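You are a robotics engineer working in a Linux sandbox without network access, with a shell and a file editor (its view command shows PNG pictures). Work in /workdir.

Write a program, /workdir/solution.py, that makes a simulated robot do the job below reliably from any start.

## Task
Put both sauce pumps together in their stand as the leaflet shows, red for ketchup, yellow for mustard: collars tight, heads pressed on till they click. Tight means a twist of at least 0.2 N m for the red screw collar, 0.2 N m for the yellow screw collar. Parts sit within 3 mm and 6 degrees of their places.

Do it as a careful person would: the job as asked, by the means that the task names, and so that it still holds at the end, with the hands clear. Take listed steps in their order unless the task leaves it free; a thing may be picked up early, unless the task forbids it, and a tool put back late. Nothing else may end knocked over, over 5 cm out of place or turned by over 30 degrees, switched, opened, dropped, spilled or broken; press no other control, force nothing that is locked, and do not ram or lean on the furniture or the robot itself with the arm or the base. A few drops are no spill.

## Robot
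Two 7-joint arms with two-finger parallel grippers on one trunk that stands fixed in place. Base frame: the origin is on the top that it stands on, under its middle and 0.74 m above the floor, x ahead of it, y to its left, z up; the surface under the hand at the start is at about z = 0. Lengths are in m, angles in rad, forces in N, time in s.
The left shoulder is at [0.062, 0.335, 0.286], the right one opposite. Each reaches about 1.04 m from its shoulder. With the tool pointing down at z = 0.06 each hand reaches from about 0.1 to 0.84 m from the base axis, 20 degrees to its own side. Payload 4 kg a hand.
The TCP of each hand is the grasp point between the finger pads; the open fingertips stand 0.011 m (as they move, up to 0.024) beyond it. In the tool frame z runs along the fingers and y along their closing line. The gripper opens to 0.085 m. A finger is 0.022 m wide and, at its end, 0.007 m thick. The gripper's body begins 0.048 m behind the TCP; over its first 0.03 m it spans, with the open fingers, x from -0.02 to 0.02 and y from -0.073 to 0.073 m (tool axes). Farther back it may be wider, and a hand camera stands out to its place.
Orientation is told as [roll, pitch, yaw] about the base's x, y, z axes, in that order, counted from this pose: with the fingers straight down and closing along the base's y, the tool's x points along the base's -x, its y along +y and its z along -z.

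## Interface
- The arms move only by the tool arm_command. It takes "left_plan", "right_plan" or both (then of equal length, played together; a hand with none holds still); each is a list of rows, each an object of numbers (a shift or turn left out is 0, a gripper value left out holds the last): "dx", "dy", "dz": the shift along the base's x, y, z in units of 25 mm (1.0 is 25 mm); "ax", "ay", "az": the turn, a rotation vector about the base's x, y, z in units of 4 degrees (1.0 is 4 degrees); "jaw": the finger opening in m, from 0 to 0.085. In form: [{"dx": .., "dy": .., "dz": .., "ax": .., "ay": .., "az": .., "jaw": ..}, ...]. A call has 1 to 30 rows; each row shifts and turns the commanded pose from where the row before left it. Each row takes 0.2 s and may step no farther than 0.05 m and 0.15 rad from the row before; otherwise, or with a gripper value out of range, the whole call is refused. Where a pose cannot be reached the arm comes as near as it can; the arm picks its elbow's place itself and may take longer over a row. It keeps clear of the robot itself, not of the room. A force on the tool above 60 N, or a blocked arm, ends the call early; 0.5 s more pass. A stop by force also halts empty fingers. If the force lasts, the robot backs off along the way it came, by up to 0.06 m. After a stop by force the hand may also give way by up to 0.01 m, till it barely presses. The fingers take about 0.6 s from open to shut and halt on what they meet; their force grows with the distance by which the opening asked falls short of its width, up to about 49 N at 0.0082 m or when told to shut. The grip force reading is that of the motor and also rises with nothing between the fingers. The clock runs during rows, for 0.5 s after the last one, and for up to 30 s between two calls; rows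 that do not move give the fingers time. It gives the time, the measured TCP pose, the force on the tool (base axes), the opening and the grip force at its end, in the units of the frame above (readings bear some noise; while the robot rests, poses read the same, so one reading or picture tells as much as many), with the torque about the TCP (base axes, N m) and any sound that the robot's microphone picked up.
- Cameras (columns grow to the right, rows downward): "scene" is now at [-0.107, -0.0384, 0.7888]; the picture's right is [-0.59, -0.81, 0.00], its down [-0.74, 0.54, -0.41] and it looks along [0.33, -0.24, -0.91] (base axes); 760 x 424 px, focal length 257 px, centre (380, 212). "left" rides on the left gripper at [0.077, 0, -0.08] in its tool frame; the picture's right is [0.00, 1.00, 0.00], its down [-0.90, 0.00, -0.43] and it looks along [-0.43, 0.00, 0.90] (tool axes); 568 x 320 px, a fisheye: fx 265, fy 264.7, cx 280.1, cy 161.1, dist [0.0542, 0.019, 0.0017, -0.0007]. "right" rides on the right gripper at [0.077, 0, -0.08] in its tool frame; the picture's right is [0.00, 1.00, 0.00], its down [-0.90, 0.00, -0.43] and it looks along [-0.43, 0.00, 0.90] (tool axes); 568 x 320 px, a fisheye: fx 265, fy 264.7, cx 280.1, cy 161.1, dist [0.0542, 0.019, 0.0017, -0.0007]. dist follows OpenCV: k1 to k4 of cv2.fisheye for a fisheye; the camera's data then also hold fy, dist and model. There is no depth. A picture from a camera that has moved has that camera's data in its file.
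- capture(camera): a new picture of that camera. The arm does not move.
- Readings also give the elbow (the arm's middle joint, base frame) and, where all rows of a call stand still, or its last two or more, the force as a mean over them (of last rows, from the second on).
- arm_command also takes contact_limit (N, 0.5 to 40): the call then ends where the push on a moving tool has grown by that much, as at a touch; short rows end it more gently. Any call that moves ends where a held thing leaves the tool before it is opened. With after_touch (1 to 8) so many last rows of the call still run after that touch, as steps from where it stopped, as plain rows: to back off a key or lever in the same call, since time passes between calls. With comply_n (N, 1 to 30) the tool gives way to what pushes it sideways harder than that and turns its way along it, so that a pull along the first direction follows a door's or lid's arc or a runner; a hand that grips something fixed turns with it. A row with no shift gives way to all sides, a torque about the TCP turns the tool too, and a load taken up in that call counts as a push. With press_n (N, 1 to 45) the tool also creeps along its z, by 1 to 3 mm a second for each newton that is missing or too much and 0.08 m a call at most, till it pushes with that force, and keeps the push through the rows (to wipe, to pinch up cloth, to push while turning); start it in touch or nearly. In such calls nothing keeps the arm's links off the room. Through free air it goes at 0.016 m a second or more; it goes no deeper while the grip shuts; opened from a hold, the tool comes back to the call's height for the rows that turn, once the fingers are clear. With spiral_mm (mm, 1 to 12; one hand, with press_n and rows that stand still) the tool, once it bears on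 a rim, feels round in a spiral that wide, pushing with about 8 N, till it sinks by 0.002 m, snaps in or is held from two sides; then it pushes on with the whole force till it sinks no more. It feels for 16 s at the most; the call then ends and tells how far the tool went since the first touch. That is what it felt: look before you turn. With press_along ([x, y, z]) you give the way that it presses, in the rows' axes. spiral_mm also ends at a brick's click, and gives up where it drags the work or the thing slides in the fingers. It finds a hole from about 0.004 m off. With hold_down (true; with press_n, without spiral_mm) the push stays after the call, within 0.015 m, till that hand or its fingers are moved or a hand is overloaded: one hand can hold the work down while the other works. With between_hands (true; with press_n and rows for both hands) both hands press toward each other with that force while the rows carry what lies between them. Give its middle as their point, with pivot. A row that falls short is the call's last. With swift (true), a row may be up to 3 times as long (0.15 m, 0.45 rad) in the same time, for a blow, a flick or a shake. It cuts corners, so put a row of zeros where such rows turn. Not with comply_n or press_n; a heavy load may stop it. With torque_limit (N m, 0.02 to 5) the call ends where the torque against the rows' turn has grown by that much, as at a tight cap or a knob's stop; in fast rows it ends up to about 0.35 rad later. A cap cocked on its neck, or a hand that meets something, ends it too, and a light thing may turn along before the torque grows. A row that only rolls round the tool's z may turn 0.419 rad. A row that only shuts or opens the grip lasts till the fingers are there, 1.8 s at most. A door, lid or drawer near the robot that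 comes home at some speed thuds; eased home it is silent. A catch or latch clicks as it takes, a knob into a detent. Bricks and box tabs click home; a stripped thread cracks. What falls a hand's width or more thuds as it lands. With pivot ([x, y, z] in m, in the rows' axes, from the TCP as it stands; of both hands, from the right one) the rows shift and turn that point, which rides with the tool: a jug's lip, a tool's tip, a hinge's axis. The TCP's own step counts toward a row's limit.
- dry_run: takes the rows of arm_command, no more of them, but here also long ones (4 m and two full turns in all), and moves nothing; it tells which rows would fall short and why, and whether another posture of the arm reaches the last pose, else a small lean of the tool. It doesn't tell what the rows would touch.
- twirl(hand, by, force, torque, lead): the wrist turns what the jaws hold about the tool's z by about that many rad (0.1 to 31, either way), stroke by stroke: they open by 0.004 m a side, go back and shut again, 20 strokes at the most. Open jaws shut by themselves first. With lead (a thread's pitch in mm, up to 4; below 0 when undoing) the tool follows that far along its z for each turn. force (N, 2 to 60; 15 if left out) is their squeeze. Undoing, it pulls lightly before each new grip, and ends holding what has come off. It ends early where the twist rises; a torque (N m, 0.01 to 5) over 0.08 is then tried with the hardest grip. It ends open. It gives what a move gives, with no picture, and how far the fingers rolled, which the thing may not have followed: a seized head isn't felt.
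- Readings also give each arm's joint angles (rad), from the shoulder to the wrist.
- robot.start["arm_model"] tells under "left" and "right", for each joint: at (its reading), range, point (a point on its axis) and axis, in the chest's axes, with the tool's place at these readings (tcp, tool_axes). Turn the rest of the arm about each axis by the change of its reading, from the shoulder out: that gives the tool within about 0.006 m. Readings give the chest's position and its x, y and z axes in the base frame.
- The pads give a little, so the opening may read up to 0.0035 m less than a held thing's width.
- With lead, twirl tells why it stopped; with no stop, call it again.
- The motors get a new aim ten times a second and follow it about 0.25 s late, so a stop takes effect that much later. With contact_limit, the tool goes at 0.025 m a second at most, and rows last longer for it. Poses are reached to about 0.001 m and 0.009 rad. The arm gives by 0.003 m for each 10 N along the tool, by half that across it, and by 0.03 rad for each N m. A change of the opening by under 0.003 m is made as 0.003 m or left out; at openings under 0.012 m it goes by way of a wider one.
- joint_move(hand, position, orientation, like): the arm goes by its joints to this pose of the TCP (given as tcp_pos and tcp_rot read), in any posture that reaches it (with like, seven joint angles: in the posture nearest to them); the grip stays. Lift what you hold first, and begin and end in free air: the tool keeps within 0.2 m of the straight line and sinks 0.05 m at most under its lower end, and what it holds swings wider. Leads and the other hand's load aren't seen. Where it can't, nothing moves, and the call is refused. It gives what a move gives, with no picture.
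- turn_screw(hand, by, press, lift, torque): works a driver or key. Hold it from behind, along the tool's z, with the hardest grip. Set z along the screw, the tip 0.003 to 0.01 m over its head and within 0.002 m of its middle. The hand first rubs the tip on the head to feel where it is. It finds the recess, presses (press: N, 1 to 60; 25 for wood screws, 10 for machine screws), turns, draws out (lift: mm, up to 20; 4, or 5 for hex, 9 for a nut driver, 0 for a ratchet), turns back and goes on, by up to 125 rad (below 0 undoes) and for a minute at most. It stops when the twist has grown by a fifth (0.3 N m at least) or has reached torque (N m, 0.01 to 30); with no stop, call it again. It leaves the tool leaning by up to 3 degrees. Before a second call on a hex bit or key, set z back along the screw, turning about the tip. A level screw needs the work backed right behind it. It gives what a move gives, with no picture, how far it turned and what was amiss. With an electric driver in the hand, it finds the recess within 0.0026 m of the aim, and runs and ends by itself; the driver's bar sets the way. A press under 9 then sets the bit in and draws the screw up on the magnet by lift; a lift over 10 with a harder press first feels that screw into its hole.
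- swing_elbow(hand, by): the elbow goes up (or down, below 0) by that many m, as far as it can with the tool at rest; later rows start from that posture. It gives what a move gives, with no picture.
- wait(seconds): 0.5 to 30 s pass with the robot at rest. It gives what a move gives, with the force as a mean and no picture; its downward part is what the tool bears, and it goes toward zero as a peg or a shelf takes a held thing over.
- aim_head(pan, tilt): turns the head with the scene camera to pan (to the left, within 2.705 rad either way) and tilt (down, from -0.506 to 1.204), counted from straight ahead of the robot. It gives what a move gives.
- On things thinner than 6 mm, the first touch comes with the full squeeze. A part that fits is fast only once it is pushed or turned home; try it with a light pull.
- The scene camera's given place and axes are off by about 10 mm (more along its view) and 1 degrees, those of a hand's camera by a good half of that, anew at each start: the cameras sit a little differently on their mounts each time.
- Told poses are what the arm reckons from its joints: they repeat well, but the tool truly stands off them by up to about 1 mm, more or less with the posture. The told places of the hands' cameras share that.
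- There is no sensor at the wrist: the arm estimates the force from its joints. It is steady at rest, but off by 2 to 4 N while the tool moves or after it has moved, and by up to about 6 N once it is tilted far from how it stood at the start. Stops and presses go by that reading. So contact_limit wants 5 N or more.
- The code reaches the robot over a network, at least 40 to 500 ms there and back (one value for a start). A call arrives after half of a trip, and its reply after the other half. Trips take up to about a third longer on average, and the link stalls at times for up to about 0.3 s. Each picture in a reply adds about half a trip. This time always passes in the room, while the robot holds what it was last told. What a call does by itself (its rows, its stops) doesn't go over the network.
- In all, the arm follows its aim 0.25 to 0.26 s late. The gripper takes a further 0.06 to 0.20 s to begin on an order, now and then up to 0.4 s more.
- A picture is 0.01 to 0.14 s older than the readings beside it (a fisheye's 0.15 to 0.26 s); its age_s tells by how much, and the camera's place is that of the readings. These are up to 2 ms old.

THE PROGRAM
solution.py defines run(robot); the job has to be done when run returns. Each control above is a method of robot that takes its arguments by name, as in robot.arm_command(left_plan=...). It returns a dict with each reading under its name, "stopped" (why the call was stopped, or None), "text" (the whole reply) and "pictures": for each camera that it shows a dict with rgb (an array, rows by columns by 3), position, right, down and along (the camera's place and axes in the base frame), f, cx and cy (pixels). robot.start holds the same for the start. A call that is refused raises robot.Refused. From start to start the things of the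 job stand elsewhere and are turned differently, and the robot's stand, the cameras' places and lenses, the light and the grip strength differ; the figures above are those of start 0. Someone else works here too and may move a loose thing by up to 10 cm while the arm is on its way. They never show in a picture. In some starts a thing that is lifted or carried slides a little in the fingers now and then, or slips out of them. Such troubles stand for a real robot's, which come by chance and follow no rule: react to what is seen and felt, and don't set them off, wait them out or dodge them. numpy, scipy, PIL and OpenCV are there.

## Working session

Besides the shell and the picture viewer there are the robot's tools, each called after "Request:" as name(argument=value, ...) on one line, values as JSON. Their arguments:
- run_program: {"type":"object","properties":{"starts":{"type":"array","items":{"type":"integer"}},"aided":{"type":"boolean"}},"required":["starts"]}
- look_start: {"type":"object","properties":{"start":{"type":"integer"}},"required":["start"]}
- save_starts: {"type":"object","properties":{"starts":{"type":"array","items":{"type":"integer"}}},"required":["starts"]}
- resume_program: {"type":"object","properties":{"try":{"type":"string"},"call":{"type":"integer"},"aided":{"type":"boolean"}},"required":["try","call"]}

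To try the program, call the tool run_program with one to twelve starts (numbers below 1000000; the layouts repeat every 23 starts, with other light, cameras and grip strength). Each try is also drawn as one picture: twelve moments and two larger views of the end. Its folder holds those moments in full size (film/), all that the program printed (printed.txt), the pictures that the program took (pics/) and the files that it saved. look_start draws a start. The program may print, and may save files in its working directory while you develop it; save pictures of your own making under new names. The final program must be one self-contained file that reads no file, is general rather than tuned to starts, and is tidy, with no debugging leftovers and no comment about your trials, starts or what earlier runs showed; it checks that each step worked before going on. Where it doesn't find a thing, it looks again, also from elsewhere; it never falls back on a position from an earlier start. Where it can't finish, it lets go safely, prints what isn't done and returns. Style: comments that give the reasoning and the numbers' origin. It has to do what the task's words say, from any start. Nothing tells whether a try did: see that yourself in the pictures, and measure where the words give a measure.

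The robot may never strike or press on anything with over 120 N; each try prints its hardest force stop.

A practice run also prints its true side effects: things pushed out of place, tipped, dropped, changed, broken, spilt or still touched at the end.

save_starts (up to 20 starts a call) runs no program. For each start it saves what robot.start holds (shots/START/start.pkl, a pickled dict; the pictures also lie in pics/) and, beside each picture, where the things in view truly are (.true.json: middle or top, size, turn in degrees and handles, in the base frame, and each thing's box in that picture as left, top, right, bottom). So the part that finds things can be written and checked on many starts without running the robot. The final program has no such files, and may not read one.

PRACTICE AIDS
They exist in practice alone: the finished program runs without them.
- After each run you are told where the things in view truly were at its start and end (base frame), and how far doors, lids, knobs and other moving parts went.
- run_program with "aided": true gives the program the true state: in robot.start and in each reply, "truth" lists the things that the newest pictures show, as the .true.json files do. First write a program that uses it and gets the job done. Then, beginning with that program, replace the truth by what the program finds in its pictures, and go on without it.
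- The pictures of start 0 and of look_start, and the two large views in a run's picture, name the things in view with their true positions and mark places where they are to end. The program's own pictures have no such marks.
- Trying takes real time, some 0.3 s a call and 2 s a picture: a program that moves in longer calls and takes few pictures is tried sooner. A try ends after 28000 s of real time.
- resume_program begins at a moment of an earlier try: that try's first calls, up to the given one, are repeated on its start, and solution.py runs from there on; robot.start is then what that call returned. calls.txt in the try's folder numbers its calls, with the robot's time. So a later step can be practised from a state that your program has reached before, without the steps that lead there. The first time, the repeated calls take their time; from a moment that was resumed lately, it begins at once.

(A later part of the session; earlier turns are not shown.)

```bash
cd /workdir; python3 -c "
import cv2,pickle,numpy as np
ims=[]
for s in range(1,23):
    d=pickle.load(open(f'shots/{s}/start.pkl','rb'))
    im=d['pictures']['scene']['rgb'][:,:,::-1].copy()
    cv2.putText(im,str(s),(10,30),0,1,(0,255,0),2)
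    ims.append(im)
ims.append(ims[0]*0);ims.append(ims[0]*0)
for k in range(4):
    a=np.vstack([np.hstack(ims[k*6+i*2:k*6+i*2+2]) for i in range(3)])
    cv2.imwrite(f'tmp/m{k}.png',a)
"
```

```text
(no output)
```

View /workdir/tmp/m0.png

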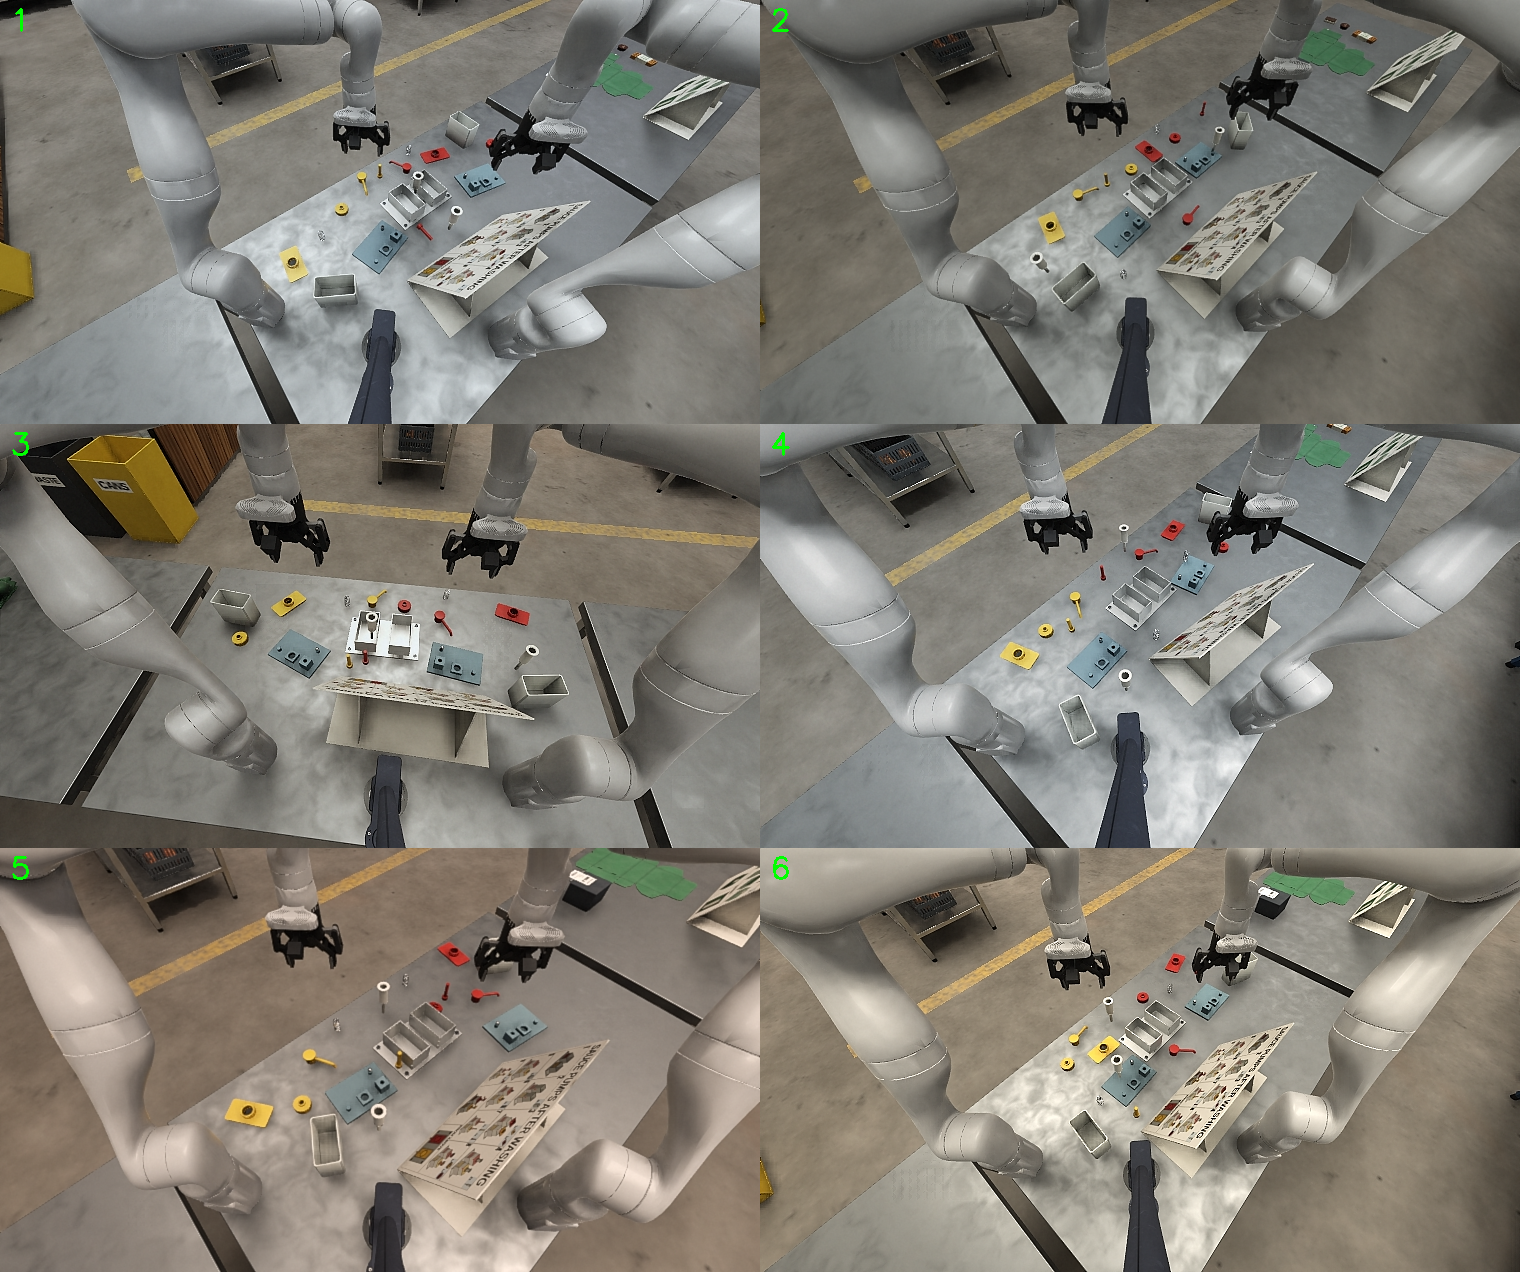

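```bash
cd /workdir; python3 -c "
import cv2,pickle,numpy as np,json
ims=[]
for s in range(7,23):
    d=pickle.load(open(f'shots/{s}/start.pkl','rb'))
    im=d['pictures']['scene']['rgb'][:,:,::-1].copy()
    im=im[50:380,160:600].copy()
    cv2.putText(im,str(s),(10,30),0,1,(0,255,0),2)
    ims.append(im)
a=np.vstack([np.hstack(ims[i*4:i*4+4]) for i in range(4)])
cv2.imwrite(f'tmp/m1.png',a)
"
```

```text
(no output)
```

View /workdir/tmp/m1.png

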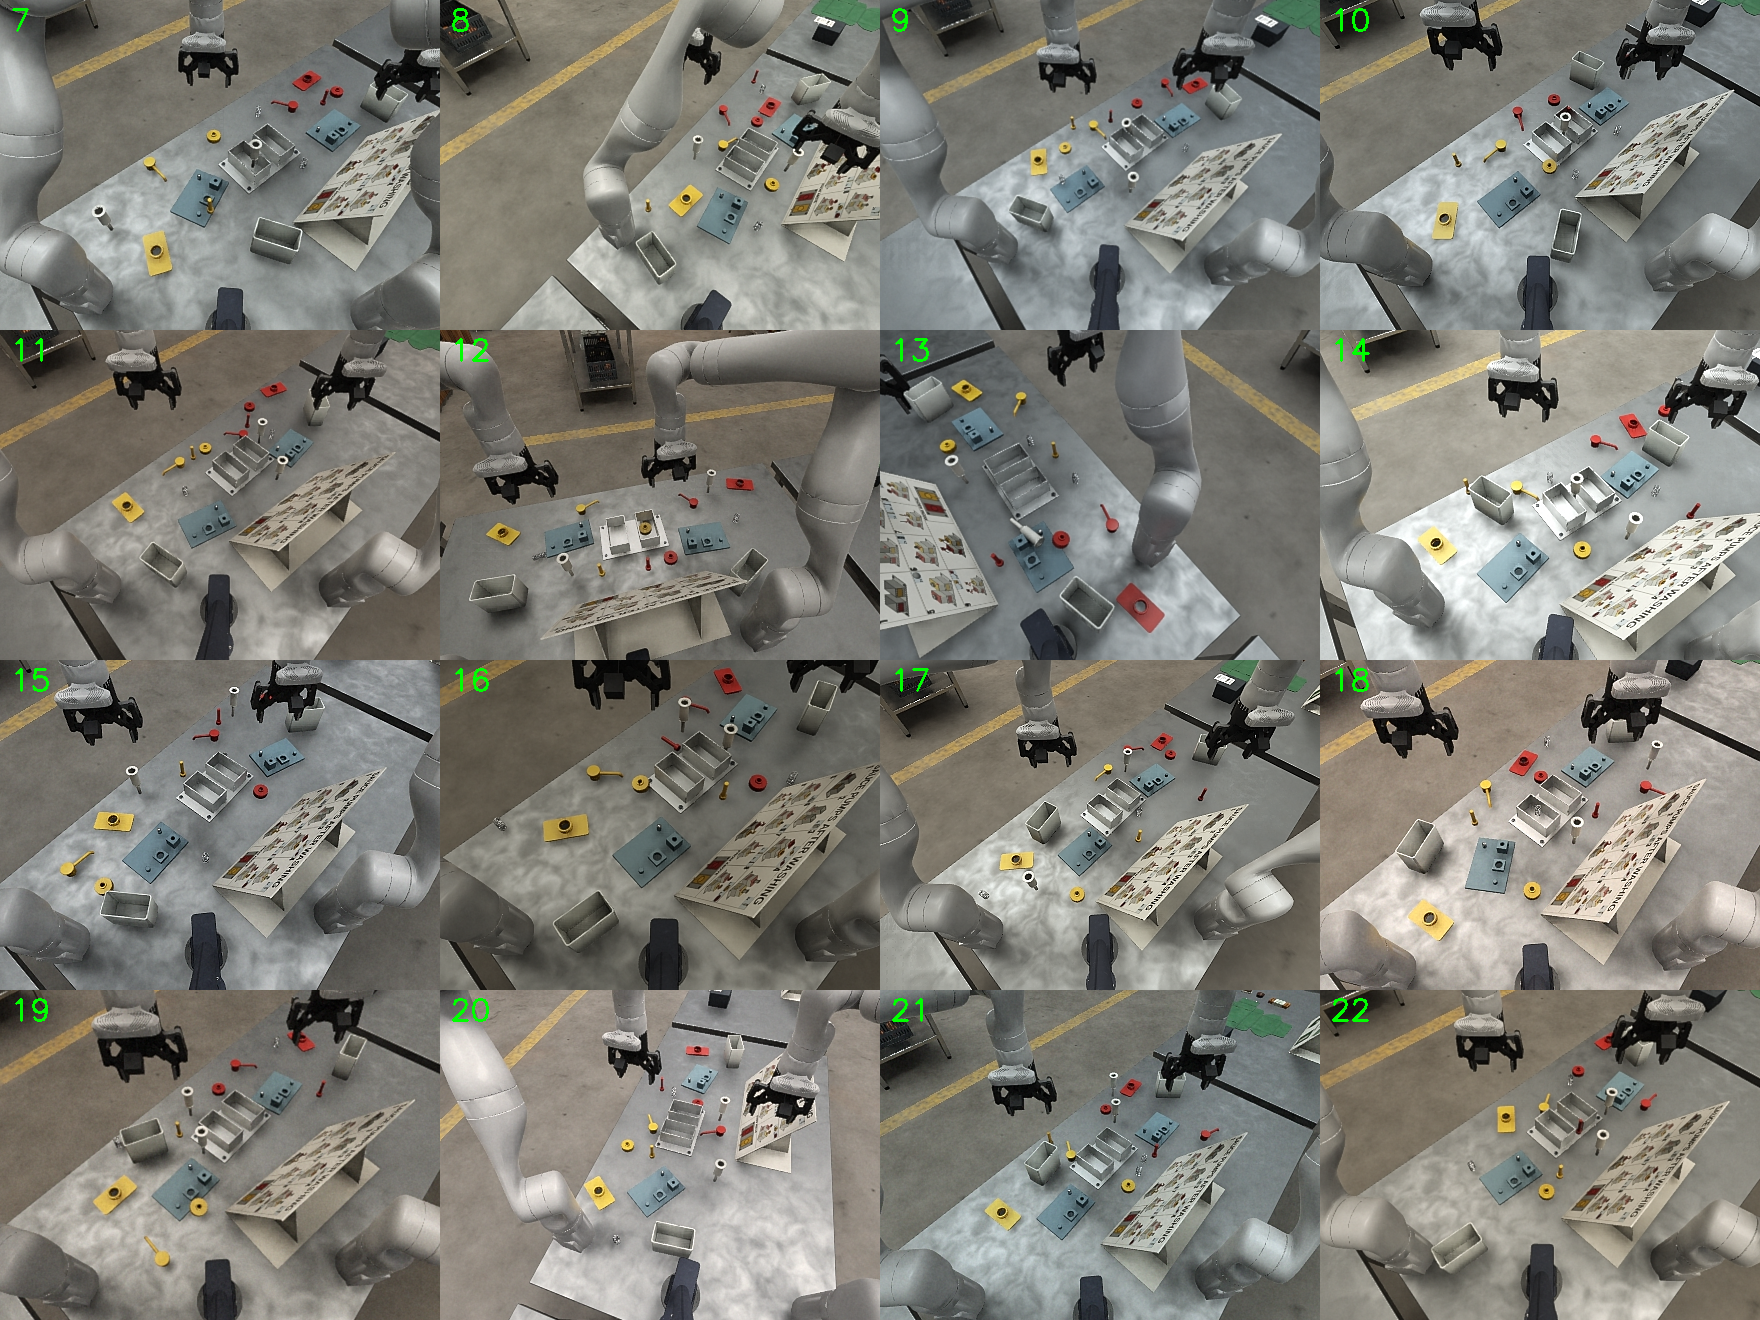

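Request:
look_start(start=3)

```text
t: 0.0
left_tcp_pos: [0.3927, 0.2403, 0.3656]
left_tcp_rot: [0.0, -0.002, 0.0]
left_contact_force: [0.0, 0.0, 0.0]
left_moment: [0.0, 0.0, 0.0]
left_finger_gap: 0.0851
left_gripper_force: 0.1
left_joint angles: [2.236, -0.52, 1.365, 1.621, 0.51, 1.627, 2.272]
left_elbow: [0.1939, 0.484, 0.654]
right_tcp_pos: [0.4383, -0.1387, 0.3342]
right_tcp_rot: [0.0, 0.0, 0.0]
right_contact_force: [0.0, 0.0, 0.0]
right_moment: [0.0, 0.0, 0.0]
right_finger_gap: 0.0851
right_gripper_force: 0.1
right_joint angles: [-0.028, 0.351, -0.712, 1.431, 0.229, 1.443, 2.459]
right_elbow: [0.2011, -0.3412, 0.682]
chest position: [-0.0001, 0.0, 0.2857]
chest axes: [[1.0, 0.0, 0.0], [0.0, 1.0, 0.0], [0.0, 0.0, 1.0]]
head pan, tilt: [0.093, 0.998]
pictures: runs/003_start3/pics/000_scene.png, runs/003_start3/pics/000_right.png, runs/003_start3/pics/000_left.png
```

View /workdir/runs/003_start3/pics/000_scene.png

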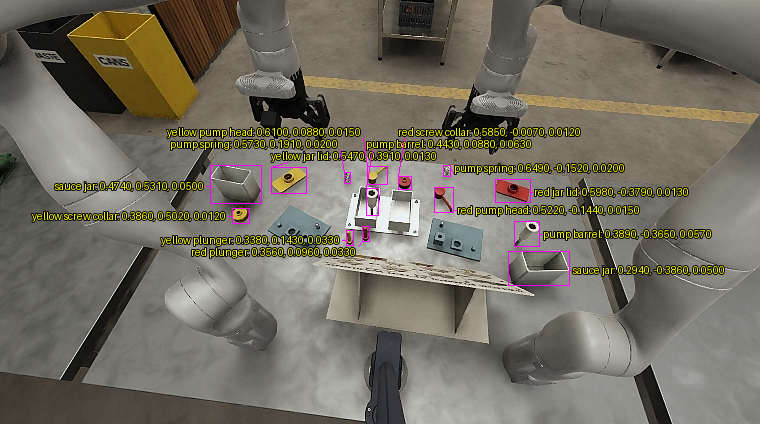

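```bash
cd /workdir; mkdir -p dev; cat > dev/base0.py <<'E'
import numpy as np, cv2, time, pickle
from scipy.spatial.transform import Rotation as Rot
R0=np.diag([-1.,1,-1])
def rz(a): return Rot.from_rotvec([0,0,a]).as_matrix()
def rot(v): return Rot.from_rotvec(v).as_matrix()
class X:
    def __init__(s,robot):
        s.r=robot; s.last=robot.start; s.n=0; s.log=[]
    def pose(s,h):
        return np.array(s.last[h+'_tcp_pos']), Rot.from_euler('xyz',s.last[h+'_tcp_rot']).as_matrix()@R0
    def call(s,name,**k):
        t=time.time()
        r=getattr(s.r,name)(**k)
        if 'left_tcp_pos' in r: s.last=r
        print(name,'real %.1f'%(time.time()-t),'t',r.get('t'),r.get('stopped'),list(r.get('pictures',{})))
        return r
    def rows(s,h,p,R,step=.04,ang=.12,jaw=None):
        p0,Rc=s.pose(h); dp=np.array(p)-p0; w=Rot.from_matrix(R@Rc.T).as_rotvec()
        n=max(1,int(np.ceil(max(np.linalg.norm(dp)/step,np.linalg.norm(w)/ang))))
        d=dp/n/.025; a=np.degrees(w)/n/4
        row=dict(dx=d[0],dy=d[1],dz=d[2],ax=a[0],ay=a[1],az=a[2])
        if jaw is not None: row['jaw']=jaw
        return [{k:float(v) for k,v in row.items()} for _ in range(n)]
    def go(s,h,p,R,step=.04,jaw=None,**k):
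        rows=s.rows(h,p,R,step,jaw=jaw)
        while rows:
            r=s.call('arm_command',**{h+'_plan':rows[:30]},**k); rows=rows[30:]
            if r['stopped']: break
        p1,R1=s.pose(h)
        print('  err mm',np.round((p1-p)*1000,1),'deg',np.round(np.degrees(Rot.from_matrix(R1@R.T).as_rotvec()),2),'F',r[h+'_contact_force'],'q',r[h+'_joint angles'],'gap',r[h+'_finger_gap'])
        return r
    def snap(s,cam,tag):
        r=s.call('capture',camera=cam)
        pic=dict(r['pictures'][cam]); pic['rgb']=np.array(pic['rgb'])
        pickle.dump(dict(pic=pic,last={k:v for k,v in s.last.items() if k!='pictures'},truth=r.get('truth')),open(f'{tag}.pkl','wb'))
        cv2.imwrite(f'{tag}.png',pic['rgb'][:,:,::-1])
        return r
CAM_P=np.array([.077,0,-.08])
def look_pose(target,d,dist,up=None):
    """tool pose with camera looking along d at target from dist; picture's down = up-projected"""
    d=np.array(d,float); d/=np.linalg.norm(d)
    dn=np.array(up,float); dn-=d*(dn@d); dn/=np.linalg.norm(dn)
    rt=np.cross(dn,d)
    C=np.array([[0,1,0],[-.902,0,-.4317],[-.4317,0,.902]]).T
    R=np.array([rt,dn,d]).T@C.T
    u,_,v=np.linalg.svd(R); R=u@v
    return np.array(target)-d*dist-R@CAM_P,R
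E
cat dev/base0.py > solution.py; cat >> solution.py <<'E'
def run(robot):
    x=X(robot)
    print(dir(robot))
    p,R=x.pose('left')
    r=x.go('left',p+[-.1,.25,.15],R)
    print(r['text']); print(r.keys())
    p,R=x.pose('right')
    x.go('right',p+[0,0,.05],R)
    n=rz(np.radians(-20))@np.array([0,-1,0.]); e=rz(np.radians(-20))@np.array([1,0,0.])
    c=np.array([.418,.161,.133])
    d=-n*.75+np.array([0,0,-.66])
    p,R=look_pose(c+[0,0,0],d,.40,-n)
    x.go('right',p,R); r=x.snap('right','leaf_all'); print(r['text']); print(r.keys())
    up=-n*.58+np.array([0,0,.81])
    for i,(a,b) in enumerate([(-.11,.06),(.11,.06),(.11,-.03),(-.11,-.03),(-.11,-.1),(.11,-.1)]):
        p,R=look_pose(c+e*a+up*b,d,.2,-n)
        x.go('right',p,R); x.snap('right',f'leaf{i}')
E
```

```text
(no output)
```

Request:
run_program(starts=[0], aided=true)

```text
start 0: the program ran to its end; ended at 25 s after 16 calls; force stops 0; side effects: none; picture: runs/004_start0/film.png
truly, at the start (base frame, m): sauce jar middle [0.066, -0.161, 0.05], turned -20.0 degrees; red jar lid middle [0.207, -0.29, 0.013], turned 89.0 degrees; pump barrel middle [0.529, -0.284, 0.057], turned -83.0 degrees; valve ball middle [0.33, -0.11, 0.027], turned 15.0 degrees; pump spring middle [0.266, 0.001, 0.009], turned -5.0 degrees; red plunger middle [0.466, -0.03, 0.033], turned -17.0 degrees; sauce jar middle [0.955, -0.11, 0.05], turned -165.0 degrees; yellow jar lid middle [0.922, -0.297, 0.013], turned 79.0 degrees; pump barrel middle [1.05, -0.125, 0.057], turned 43.0 degrees; pump spring middle [0.586, -0.273, 0.02], turned -169.0 degrees; yellow plunger middle [0.789, -0.361, 0.033], turned -121.0 degrees; red screw collar middle [0.419, -0.121, 0.015], turned 98.0 degrees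; red pump head middle [0.362, -0.288, 0.015], turned 175.0 degrees; yellow screw collar middle [0.554, -0.048, 0.012], turned 71.0 degrees; yellow pump head middle [0.762, -0.209, 0.015], turned 124.0 degrees; leaflet middle [0.418, 0.161, 0.133], turned -20.0 degrees
truly, at the end (base frame, m): sauce jar middle [0.066, -0.161, 0.05], turned -20.0 degrees; red jar lid middle [0.207, -0.29, 0.013], turned 89.0 degrees; pump barrel middle [0.529, -0.284, 0.057], turned -83.0 degrees; valve ball middle [0.33, -0.11, 0.027], turned 15.0 degrees; pump spring middle [0.266, 0.001, 0.009], turned -5.0 degrees; red plunger middle [0.466, -0.03, 0.033], turned -17.0 degrees; sauce jar middle [0.955, -0.11, 0.05], turned -165.0 degrees; yellow jar lid middle [0.922, -0.297, 0.013], turned 79.0 degrees; pump barrel middle [1.05, -0.125, 0.057], turned 43.0 degrees; valve ball middle [0.732, -0.112, 0.027], turned 7.0 degrees; pump spring middle [0.586, -0.273, 0.02], turned -169.0 degrees; yellow plunger middle [0.789, -0.361, 0.033], turned -121.0 degrees; red screw collar middle [0.419, -0.121, 0.015], turned 98.0 degrees; red pump head middle [0.362, -0.288, 0.015], turned 175.0 degrees; yellow screw collar middle [0.554, -0.048, 0.012], turned 71.0 degrees; yellow pump head middle [0.762, -0.209, 0.015], turned 124.0 degrees
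ger_gap: 0.0852
right_gripper_force: 0.1
right_joint angles: [0.798, 0.41, 1.251, 1.642, -0.394, 1.379, -2.635]
right_elbow: [0.188, -0.213, 0.669]
left joints allow a turn about the tool's z of: [0.698, -6.283]
chest position: [0.0001, -0.0, 0.2858]
chest axes: [[1.0, 0.0001, 0.0], [-0.0001, 1.0, 0.0], [0.0, 0.0, 1.0]]
head pan, tilt: [-0.627, 1.154]
dict_keys(['stopped', 'text', 't', 'left_tcp_pos', 'left_tcp_rot', 'left_contact_force', 'left_moment', 'left_finger_gap', 'left_gripper_force', 'left_joint angles', 'left_elbow', 'right_tcp_pos', 'right_tcp_rot', 'right_contact_force', 'right_moment', 'right_finger_gap', 'right_gripper_force', 'right_joint angles', 'right_elbow', "left joints allow a turn about the tool's z of", 'chest position', 'chest axes', 'head pan, tilt', 'truth', 'pictures'])
arm_command real 0.8 t 5.2 None []
  err mm [-0.8 -0.5 -0.1] deg [ 0.   -0.11 -0.  ] F [0.5, 1.8, -0.4] q [0.812, 0.368, 1.274, 1.515, -0.353, 1.515, -2.679] gap 0.0852
arm_command real 2.5 t 8.9 None []
  err mm [ 0.9 -0.1  0.4] deg [-0.09  0.03 -0.1 ] F [-0.6, -0.1, 1.3] q [1.51, -0.005, 0.869, 1.791, -0.248, 1.028, -2.466] gap 0.0852
capture real 1.2 t None None ['right']
taken
dict_keys(['stopped', 'text', 'taken', 'truth', 'pictures'])
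arm_command real 1.4 t 11.3 None []
  err mm [-0.1  0.3 -0.2] deg [-0.4   0.03 -0.14] F [-0.3, 0.1, 0.1] q [1.634, 0.475, 0.822, 1.578, -0.585, 0.901, -2.564] gap 0.0852
capture real 1.1 t None None ['right']
arm_command real 1.9 t 14.4 None []
  err mm [-1.   1.   0.8] deg [ 0.66 -0.07  0.43] F [0.0, 0.7, 0.6] q [1.061, 0.628, 0.73, 1.307, -0.77, 1.115, -2.135] gap 0.0852
capture real 0.9 t None None ['right']
arm_command real 1.3 t 16.9 None []
  err mm [ 1.5 -1.4 -0.7] deg [-0.36  0.13 -0.33] F [0.5, 1.0, 1.3] q [1.03, 0.606, 0.677, 1.592, -0.833, 0.902, -1.941] gap 0.0852
capture real 0.9 t None None ['right']
arm_command real 1.4 t 19.4 None []
  err mm [-0.6  0.6 -0.4] deg [ 0.1  -0.26  0.21] F [-0.1, 1.5, -0.4] q [1.627, 0.443, 0.763, 1.887, -0.712, 0.628, -2.367] gap 0.0852
capture real 0.8 t None None ['right']
arm_command real 1.0 t 21.2 None []
  err mm [-0.1  0.5  0.3] deg [-0.02 -0.1   0.14] F [-0.3, 1.8, 0.2] q [1.503, 0.447, 0.597, 2.08, -0.904, 0.424, -2.131] gap 0.0852
capture real 0.8 t None None ['right']
arm_command real 1.6 t 24.3 None []
  err mm [-0.4 -0.2  0.8] deg [0.21 0.2  0.01] F [-0.5, 1.3, 1.7] q [0.935, 0.607, 0.574, 1.784, -0.949, 0.744, -1.717] gap 0.0852
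capture real 0.9 t None None ['right']
```

```bash
cd /workdir/runs/004_start0; ls . pics film; head -30 printed.txt; head -5 calls.txt | cut -c1-300; python3 -c "
import cv2,numpy as np
ims=[cv2.resize(cv2.imread(f'leaf{i}.png')[::-1,::-1],None,fx=1.6,fy=1.6,interpolation=cv2.INTER_CUBIC) for i in (0,1,3,2,4,5)]
cv2.imwrite('../../tmp/a.png',np.vstack([np.hstack(ims[i*2:i*2+2]) for i in range(3)]))"
```

```text
.:
calls.txt
film
film.png
leaf0.pkl
leaf0.png
leaf1.pkl
leaf1.png
leaf2.pkl
leaf2.png
leaf3.pkl
leaf3.png
leaf4.pkl
leaf4.png
leaf5.pkl
leaf5.png
leaf_all.pkl
leaf_all.png
pics
printed.txt
solution.py

film:
00_0s.png
01_0s.png
02_5s.png
03_5s.png
04_11s.png
05_11s.png
06_17s.png
07_17s.png
08_24s.png
09_24s.png
10_25s.png
11_25s.png

pics:
000_left.json
000_left.png
000_right.json
000_right.png
000_scene.json
000_scene.png
005_right.json
005_right.png
008_right.json
008_right.png
010_right.json
010_right.png
013_right.json
013_right.png
015_right.json
015_right.png
017_right.json
017_right.png
020_right.json
020_right.png
['Refused', '__class__', '__copy__', '__deepcopy__', '__delattr__', '__dict__', '__dir__', '__doc__', '__eq__', '__firstlineno__', '__format__', '__ge__', '__getattr__', '__getattribute__', '__getstate__', '__gt__', '__hash__', '__init__', '__init_subclass__', '__le__', '__lt__', '__module__', '__ne__', '__new__', '__reduce__', '__reduce_ex__', '__repr__', '__setattr__', '__sizeof__', '__static_attributes__', '__str__', '__subclasshook__', '__weakref__', '_answer', '_n', 'start']
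arm_command real 2.6 t 3.9 None []
  err mm [-0.1 -0.2 -0.7] deg [-0.34 -0.29  0.06] F [-0.4, -0.1, -1.7] q [-1.33, 0.389, -1.887, 1.381, 0.384, 1.859, 2.677] gap 0.0852
t: 3.9
left_tcp_pos: [0.3506, 0.3421, 0.4614]
left_tcp_rot: [-0.006, -0.005, 0.002]
left_contact_force: [-0.4, -0.1, -1.7]
left_moment: [0.03, -0.15, 0.09]
left_finger_gap: 0.0852
left_gripper_force: 0.0
left_joint angles: [-1.33, 0.389, -1.887, 1.381, 0.384, 1.859, 2.677]
left_elbow: [0.0829, 0.4828, 0.677]
right_tcp_pos: [0.4608, -0.3567, 0.2977]
right_tcp_rot: [-0.002, 0.0, 0.0]
right_contact_force: [-0.6, 1.8, 0.0]
right_moment: [-0.25, -0.06, 0.01]
right_finger_gap: 0.0852
right_gripper_force: 0.1
right_joint angles: [0.798, 0.41, 1.251, 1.642, -0.394, 1.379, -2.635]
right_elbow: [0.188, -0.213, 0.669]
left joints allow a turn about the tool's z of: [0.698, -6.283]
chest position: [0.0001, -0.0, 0.2858]
chest axes: [[1.0, 0.0001, 0.0], [-0.0001, 1.0, 0.0], [0.0, 0.0, 1.0]]
head pan, tilt: [-0.627, 1.154]
dict_keys(['stopped', 'text', 't', 'left_tcp_pos', 'left_tcp_rot', 'left_contact_force', 'left_moment', 'left_finger_gap', 'left_gripper_force', 'left_joint angles', 'left_elbow', 'right_tcp_pos', 'right_tcp_rot', 'right_contact_force', 'right_moment', 'right_finger_gap', 'right_gripper_force', 'right_joint angles', 'right_elbow', "left joints allow a turn about the tool's z of", 'chest position', 'chest axes', 'head pan, tilt', 'truth', 'pictures'])
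arm_command real 0.8 t 5.2 None []
  err mm [-0.8 -0.5 -0.1] deg [ 0.   -0.11 -0.  ] F [0.5, 1.8, -0.4] q [0.812, 0.368, 1.274, 1.515, -0.353, 1.515, -2.679] gap 0.0852
arm_command real 2.5 t 8.9 None []
  err mm [ 0.9 -0.1  0.4] deg [-0.09  0.03 -0.1 ] F [-0.6, -0.1, 1.3] q [1.51, -0.005, 0.869, 1.791, -0.248, 1.028, -2.466] gap 0.0852
capture real 1.2 t None None ['right']
1 3.9 s arm_command
2 5.2 s arm_command
3 8.9 s arm_command
4 9.3 s capture
5 11.3 s arm_command
```

View /workdir/tmp/a.png

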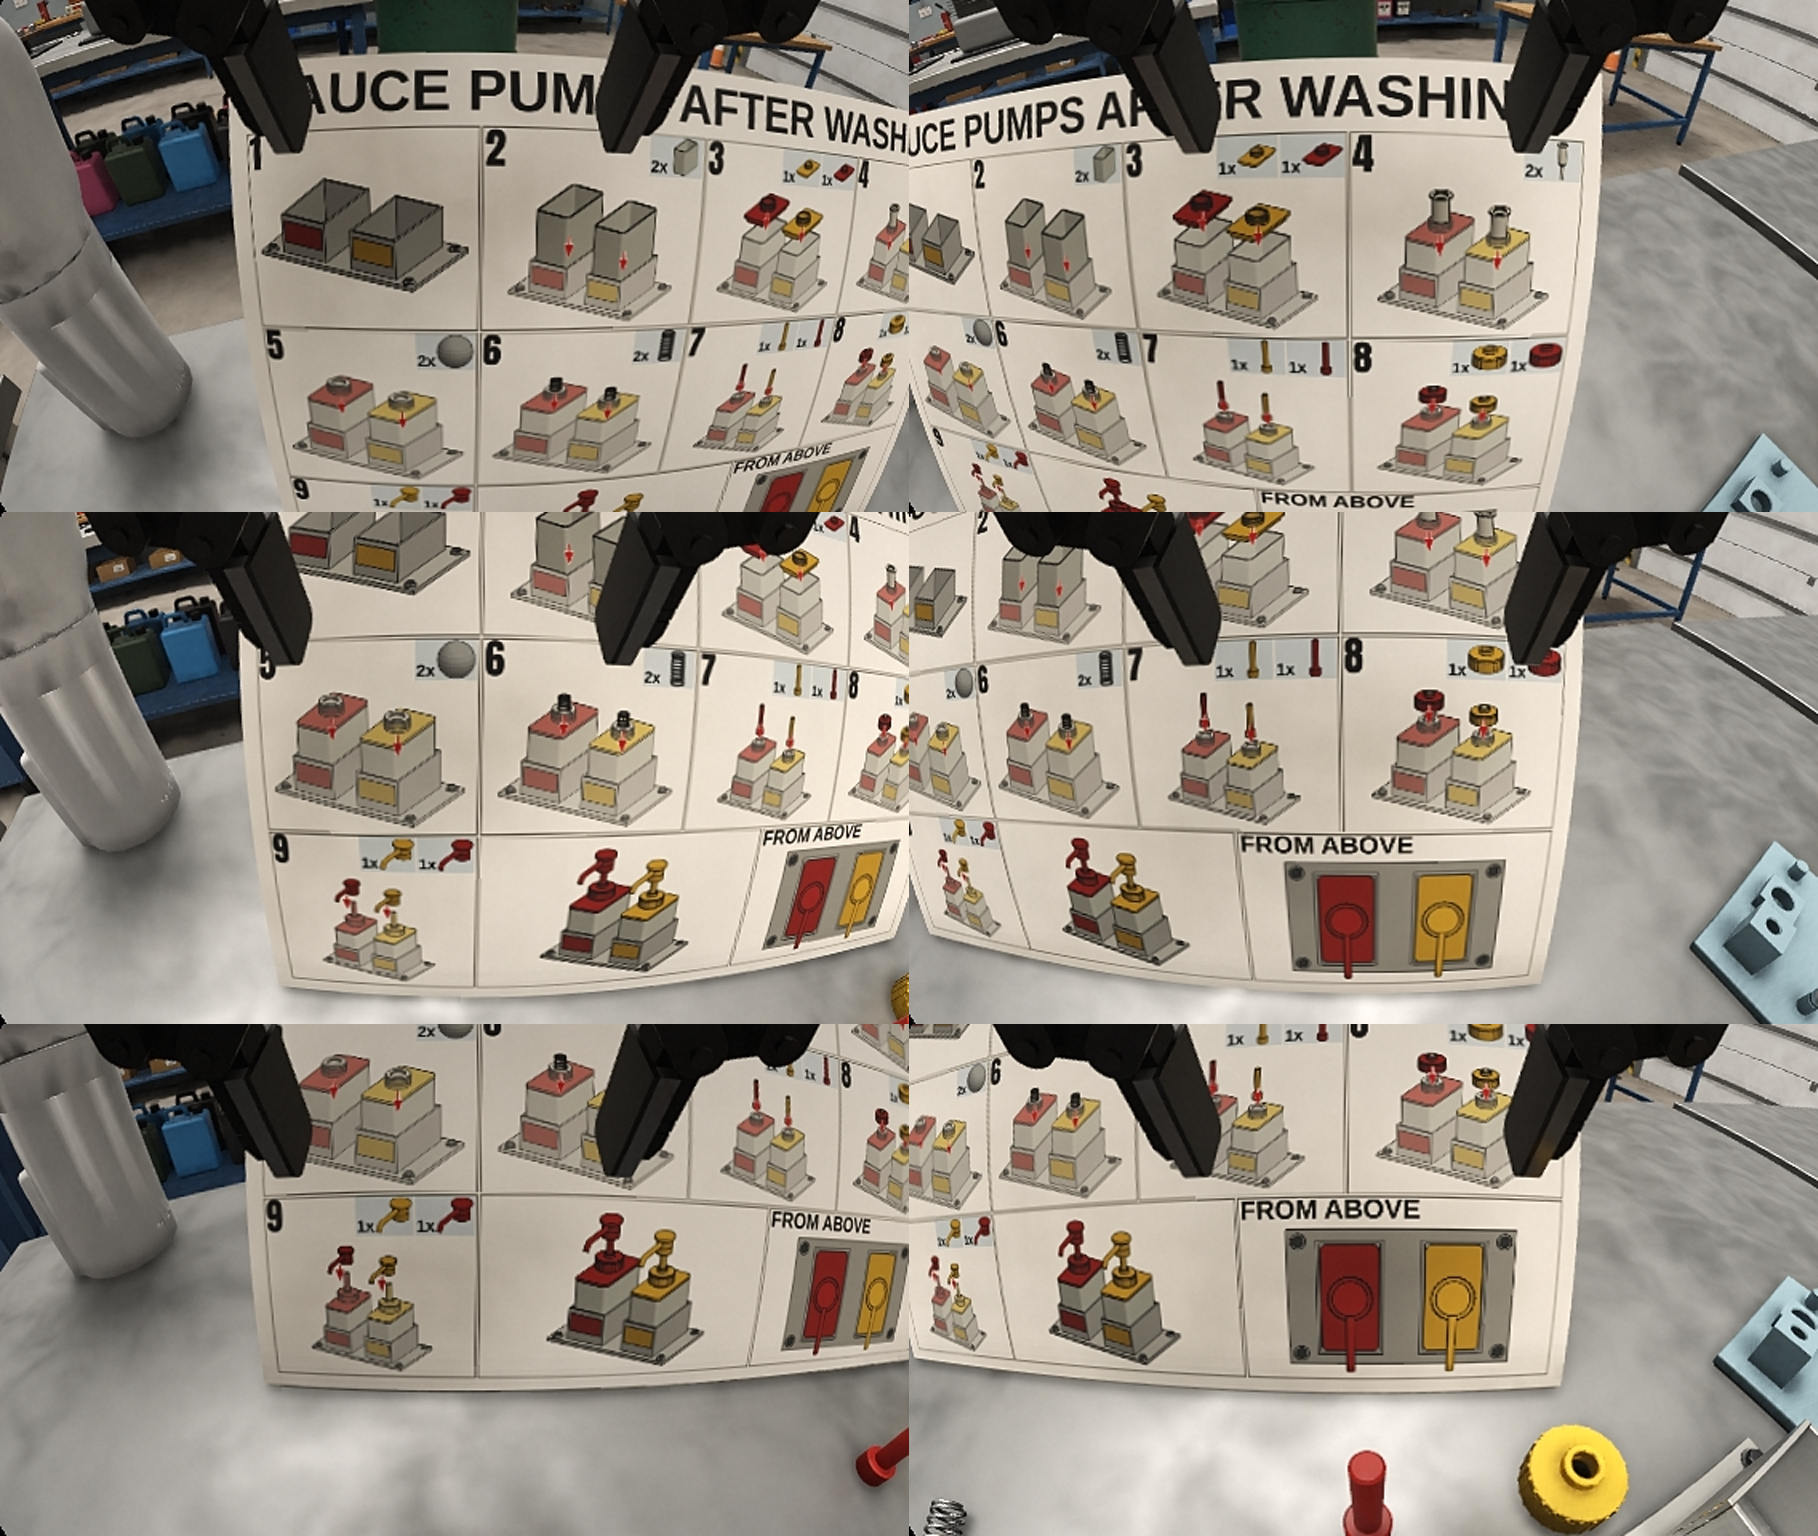

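```bash
cd /workdir
cat dev/base0.py > solution.py; cat >> solution.py <<'E'
def over(t,h,yaw,tilt=0.,):
    """camera h from target t; tool yaw; tilt = camera ray from vertical"""
    Rz=rz(np.radians(yaw)); a=np.radians(tilt)
    d=Rz@np.array([np.sin(a),0,-np.cos(a)]); dn=Rz@np.array([np.cos(a),0,np.sin(a)])
    return look_pose(t,d,h,dn)
def run(robot):
    x=X(robot)
    p,R=x.pose('left')
    r=x.go('left',p+[0,.2,.05],R)
    print(robot.dry_run(right_plan=[dict(dx=8),dict(dx=8),dict(dx=8)]))
    print(robot.dry_run(right_plan=[dict(dx=2,dz=-4)]))
    print(robot.dry_run(right_plan=[dict(az=20),dict(az=20),dict(az=20)]))
    print(robot.dry_run(right_plan=[dict(az=-20),dict(az=-20),dict(az=-20)]))
    print(robot.dry_run(right_plan=[dict(dx=-2,dy=20,dz=3)]))
    c=np.array([.455,.04,.04])
    k=0
    for yaw,tilt,h in [(0,25,.33),(0,0,.33),(45,25,.3),(90,25,.3),(90,45,.3),(135,25,.3),(180,25,.28),(180,45,.28),(180,10,.28),(225,25,.28),(270,25,.28),(270,45,.3)]:
        p,R=over(c,h,yaw,tilt)
        x.go('right',p,R); x.snap('right',f'stand{k}'); k+=1
    for yaw in (180,90):
        p,R=over(c,.33,yaw,25); x.go('right',p,R)
    k=0
    for t,yaw,tilt,h in [((.39,-.18,.02),90,25,.19),((.39,-.18,.02),45,25,.17),((.39,-.18,.02),0,5,.18),((.39,-.365,.09),0,25,.17),((.39,-.365,.09),0,0,.17),((.598,-.379,.02),0,25,.15),((.598,-.379,.02),0,0,.15),((.649,-.152,.02),0,30,.15),((.585,-.007,.02),90,25,.2)]:
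        p,R=over(t,h,yaw,tilt)
        p0,R0_=x.pose('right')
        if np.linalg.norm((p-p0)[:2])>.1:
            x.go('right',[p0[0],p0[1],.2],R0_); x.go('right',[p[0],p[1],.2],R)
        x.go('right',p,R); x.snap('right',f'part{k}'); k+=1
E
```

```text
(no output)
```

Request:
run_program(starts=[3], aided=true)

```text
start 3: the program ran to its end; ended at 64 s after 60 calls; force stops 0; side effects: none; picture: runs/005_start3/film.png
truly, at the start (base frame, m): sauce jar middle [0.294, -0.386, 0.05], turned -172.0 degrees; red jar lid middle [0.598, -0.379, 0.013], turned 163.0 degrees; pump barrel middle [0.389, -0.365, 0.057], turned 174.0 degrees; valve ball middle [0.422, -0.134, 0.027], turned 81.0 degrees; pump spring middle [0.649, -0.152, 0.02], turned -33.0 degrees; red plunger middle [0.356, 0.096, 0.033], turned 62.0 degrees; sauce jar middle [0.474, 0.531, 0.05], turned -6.0 degrees; yellow jar lid middle [0.547, 0.391, 0.013], turned 53.0 degrees; pump barrel middle [0.443, 0.088, 0.063], turned -40.0 degrees; valve ball middle [0.369, 0.247, 0.027], turned 67.0 degrees; pump spring middle [0.573, 0.191, 0.02], turned 35.0 degrees; yellow plunger middle [0.338, 0.143, 0.033], turned 103.0 degrees; red screw collar middle [0.585, -0.007, 0.012], turned -53.0 degrees; red pump head middle [0.522, -0.144, 0.015], turned -57.0 degrees; yellow screw collar middle [0.386, 0.502, 0.012], turned 43.0 degrees; yellow pump head middle [0.61, 0.088, 0.015], turned 56.0 degrees
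truly, at the end (base frame, m): sauce jar middle [0.294, -0.386, 0.05], turned -172.0 degrees; red jar lid middle [0.598, -0.379, 0.013], turned 163.0 degrees; pump barrel middle [0.389, -0.365, 0.057], turned 174.0 degrees; valve ball middle [0.422, -0.134, 0.027], turned 81.0 degrees; pump spring middle [0.649, -0.152, 0.02], turned -33.0 degrees; red plunger middle [0.356, 0.096, 0.033], turned 62.0 degrees; sauce jar middle [0.474, 0.531, 0.05], turned -6.0 degrees; yellow jar lid middle [0.547, 0.391, 0.013], turned 53.0 degrees; pump barrel middle [0.443, 0.088, 0.063], turned -40.0 degrees; valve ball middle [0.369, 0.247, 0.027], turned 67.0 degrees; pump spring middle [0.573, 0.191, 0.02], turned 35.0 degrees; yellow plunger middle [0.338, 0.143, 0.033], turned 103.0 degrees; red screw collar middle [0.585, -0.007, 0.012], turned -53.0 degrees; red pump head middle [0.522, -0.144, 0.015], turned -57.0 degrees; yellow screw collar middle [0.386, 0.502, 0.012], turned 43.0 degrees; yellow pump head middle [0.61, 0.088, 0.015], turned 56.0 degrees
0.4, -0.9] q [-0.349, 1.159, -1.635, 1.518, 0.82, 1.773, 1.897] gap 0.0851
arm_command real 1.6 t 39.2 None []
  err mm [-0.1  0.2  0.1] deg [-0.    0.11  0.11] F [0.4, 2.2, 1.1] q [-0.967, 1.112, -1.89, 1.976, 1.014, 1.662, 2.035] gap 0.0851
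arm_command real 1.2 t 40.9 None []
  err mm [ 0.6 -0.5  0.1] deg [ 0.   -0.29  0.11] F [1.2, 0.3, 2.2] q [-0.958, 1.173, -1.838, 2.042, 1.093, 1.613, 1.995] gap 0.0851
capture real 0.9 t None None ['right']
arm_command real 1.1 t 42.7 None []
  err mm [-0.3  0.9 -0.9] deg [ 0.    0.09 -0.29] F [-0.7, -1.1, 1.6] q [-0.721, 1.201, -1.508, 1.56, 0.866, 1.82, 2.286] gap 0.0851
capture real 0.8 t None None ['right']
arm_command real 0.8 t 44.2 None []
  err mm [-0.1 -0.3  0.7] deg [-0.1  -0.29  0.05] F [0.9, -1.0, 0.7] q [-0.717, 1.047, -1.431, 1.503, 0.738, 1.815, 2.388] gap 0.0851
arm_command real 1.1 t 45.9 None []
  err mm [ 0.5 -0.6  0.3] deg [0.  0.8 0. ] F [0.1, -0.7, 0.3] q [-0.611, 1.073, -1.407, 1.201, 1.038, 1.63, 2.581] gap 0.0851
arm_command real 1.2 t 47.4 None []
  err mm [-0.3  0.5 -0.6] deg [-0.   -0.46 -0.11] F [1.8, 2.4, 0.2] q [-0.642, 1.232, -1.323, 1.395, 1.189, 1.401, 2.466] gap 0.0851
capture real 0.8 t None None ['right']
arm_command real 1.2 t 49.3 None []
  err mm [ 0.2 -0.5  0.6] deg [0.36 0.09 0.23] F [0.6, 1.0, 1.8] q [-0.257, 1.424, -1.178, 0.49, 1.061, 1.962, 2.936] gap 0.0851
capture real 0.9 t None None ['right']
arm_command real 1.3 t 51.3 None []
  err mm [ -1.6   0.6 -41.3] deg [-0.26 -0.4   0.01] F [1.1, -0.3, 0.8] q [-0.176, 1.255, -0.754, 0.367, 0.674, 2.053, 3.065] gap 0.0851
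arm_command real 1.9 t 54.0 None []
  err mm [-0.  -1.1 -0.3] deg [-0.11 -0.04 -0.12] F [-1.0, 1.7, 1.5] q [-0.031, 0.911, -0.831, 1.023, 0.681, 1.374, 2.473] gap 0.0851
arm_command real 1.5 t 56.3 None []
  err mm [-0.   1.  -0.2] deg [-0.11  0.07 -0.12] F [1.4, -0.2, 1.0] q [-0.033, 1.038, -0.757, 1.187, 0.756, 1.114, 2.384] gap 0.0851
capture real 0.9 t None None ['right']
arm_command real 1.6 t 58.9 None []
  err mm [-0.4  0.3 -0.3] deg [0. 0. 0.] F [0.6, -0.5, 0.0] q [-0.021, 0.908, -0.81, 1.021, 0.663, 1.37, 2.478] gap 0.0851
arm_command real 2.5 t 62.8 None []
  err mm [ 26.2 -50.5  -0.4] deg [  1.58  -1.44 -32.99] F [0.3, 0.8, 1.6] q [0.065, 1.389, -1.986, 1.002, 1.66, 1.997, 3.056] gap 0.0851
arm_command real 0.8 t 63.7 None []
  err mm [ 26.1 -50.6  78.1] deg [  1.58  -1.44 -32.99] F [0.1, 0.3, 2.1] q [0.063, 1.391, -1.986, 1.004, 1.66, 1.995, 3.054] gap 0.0851
capture real 1.0 t None None ['right']
```

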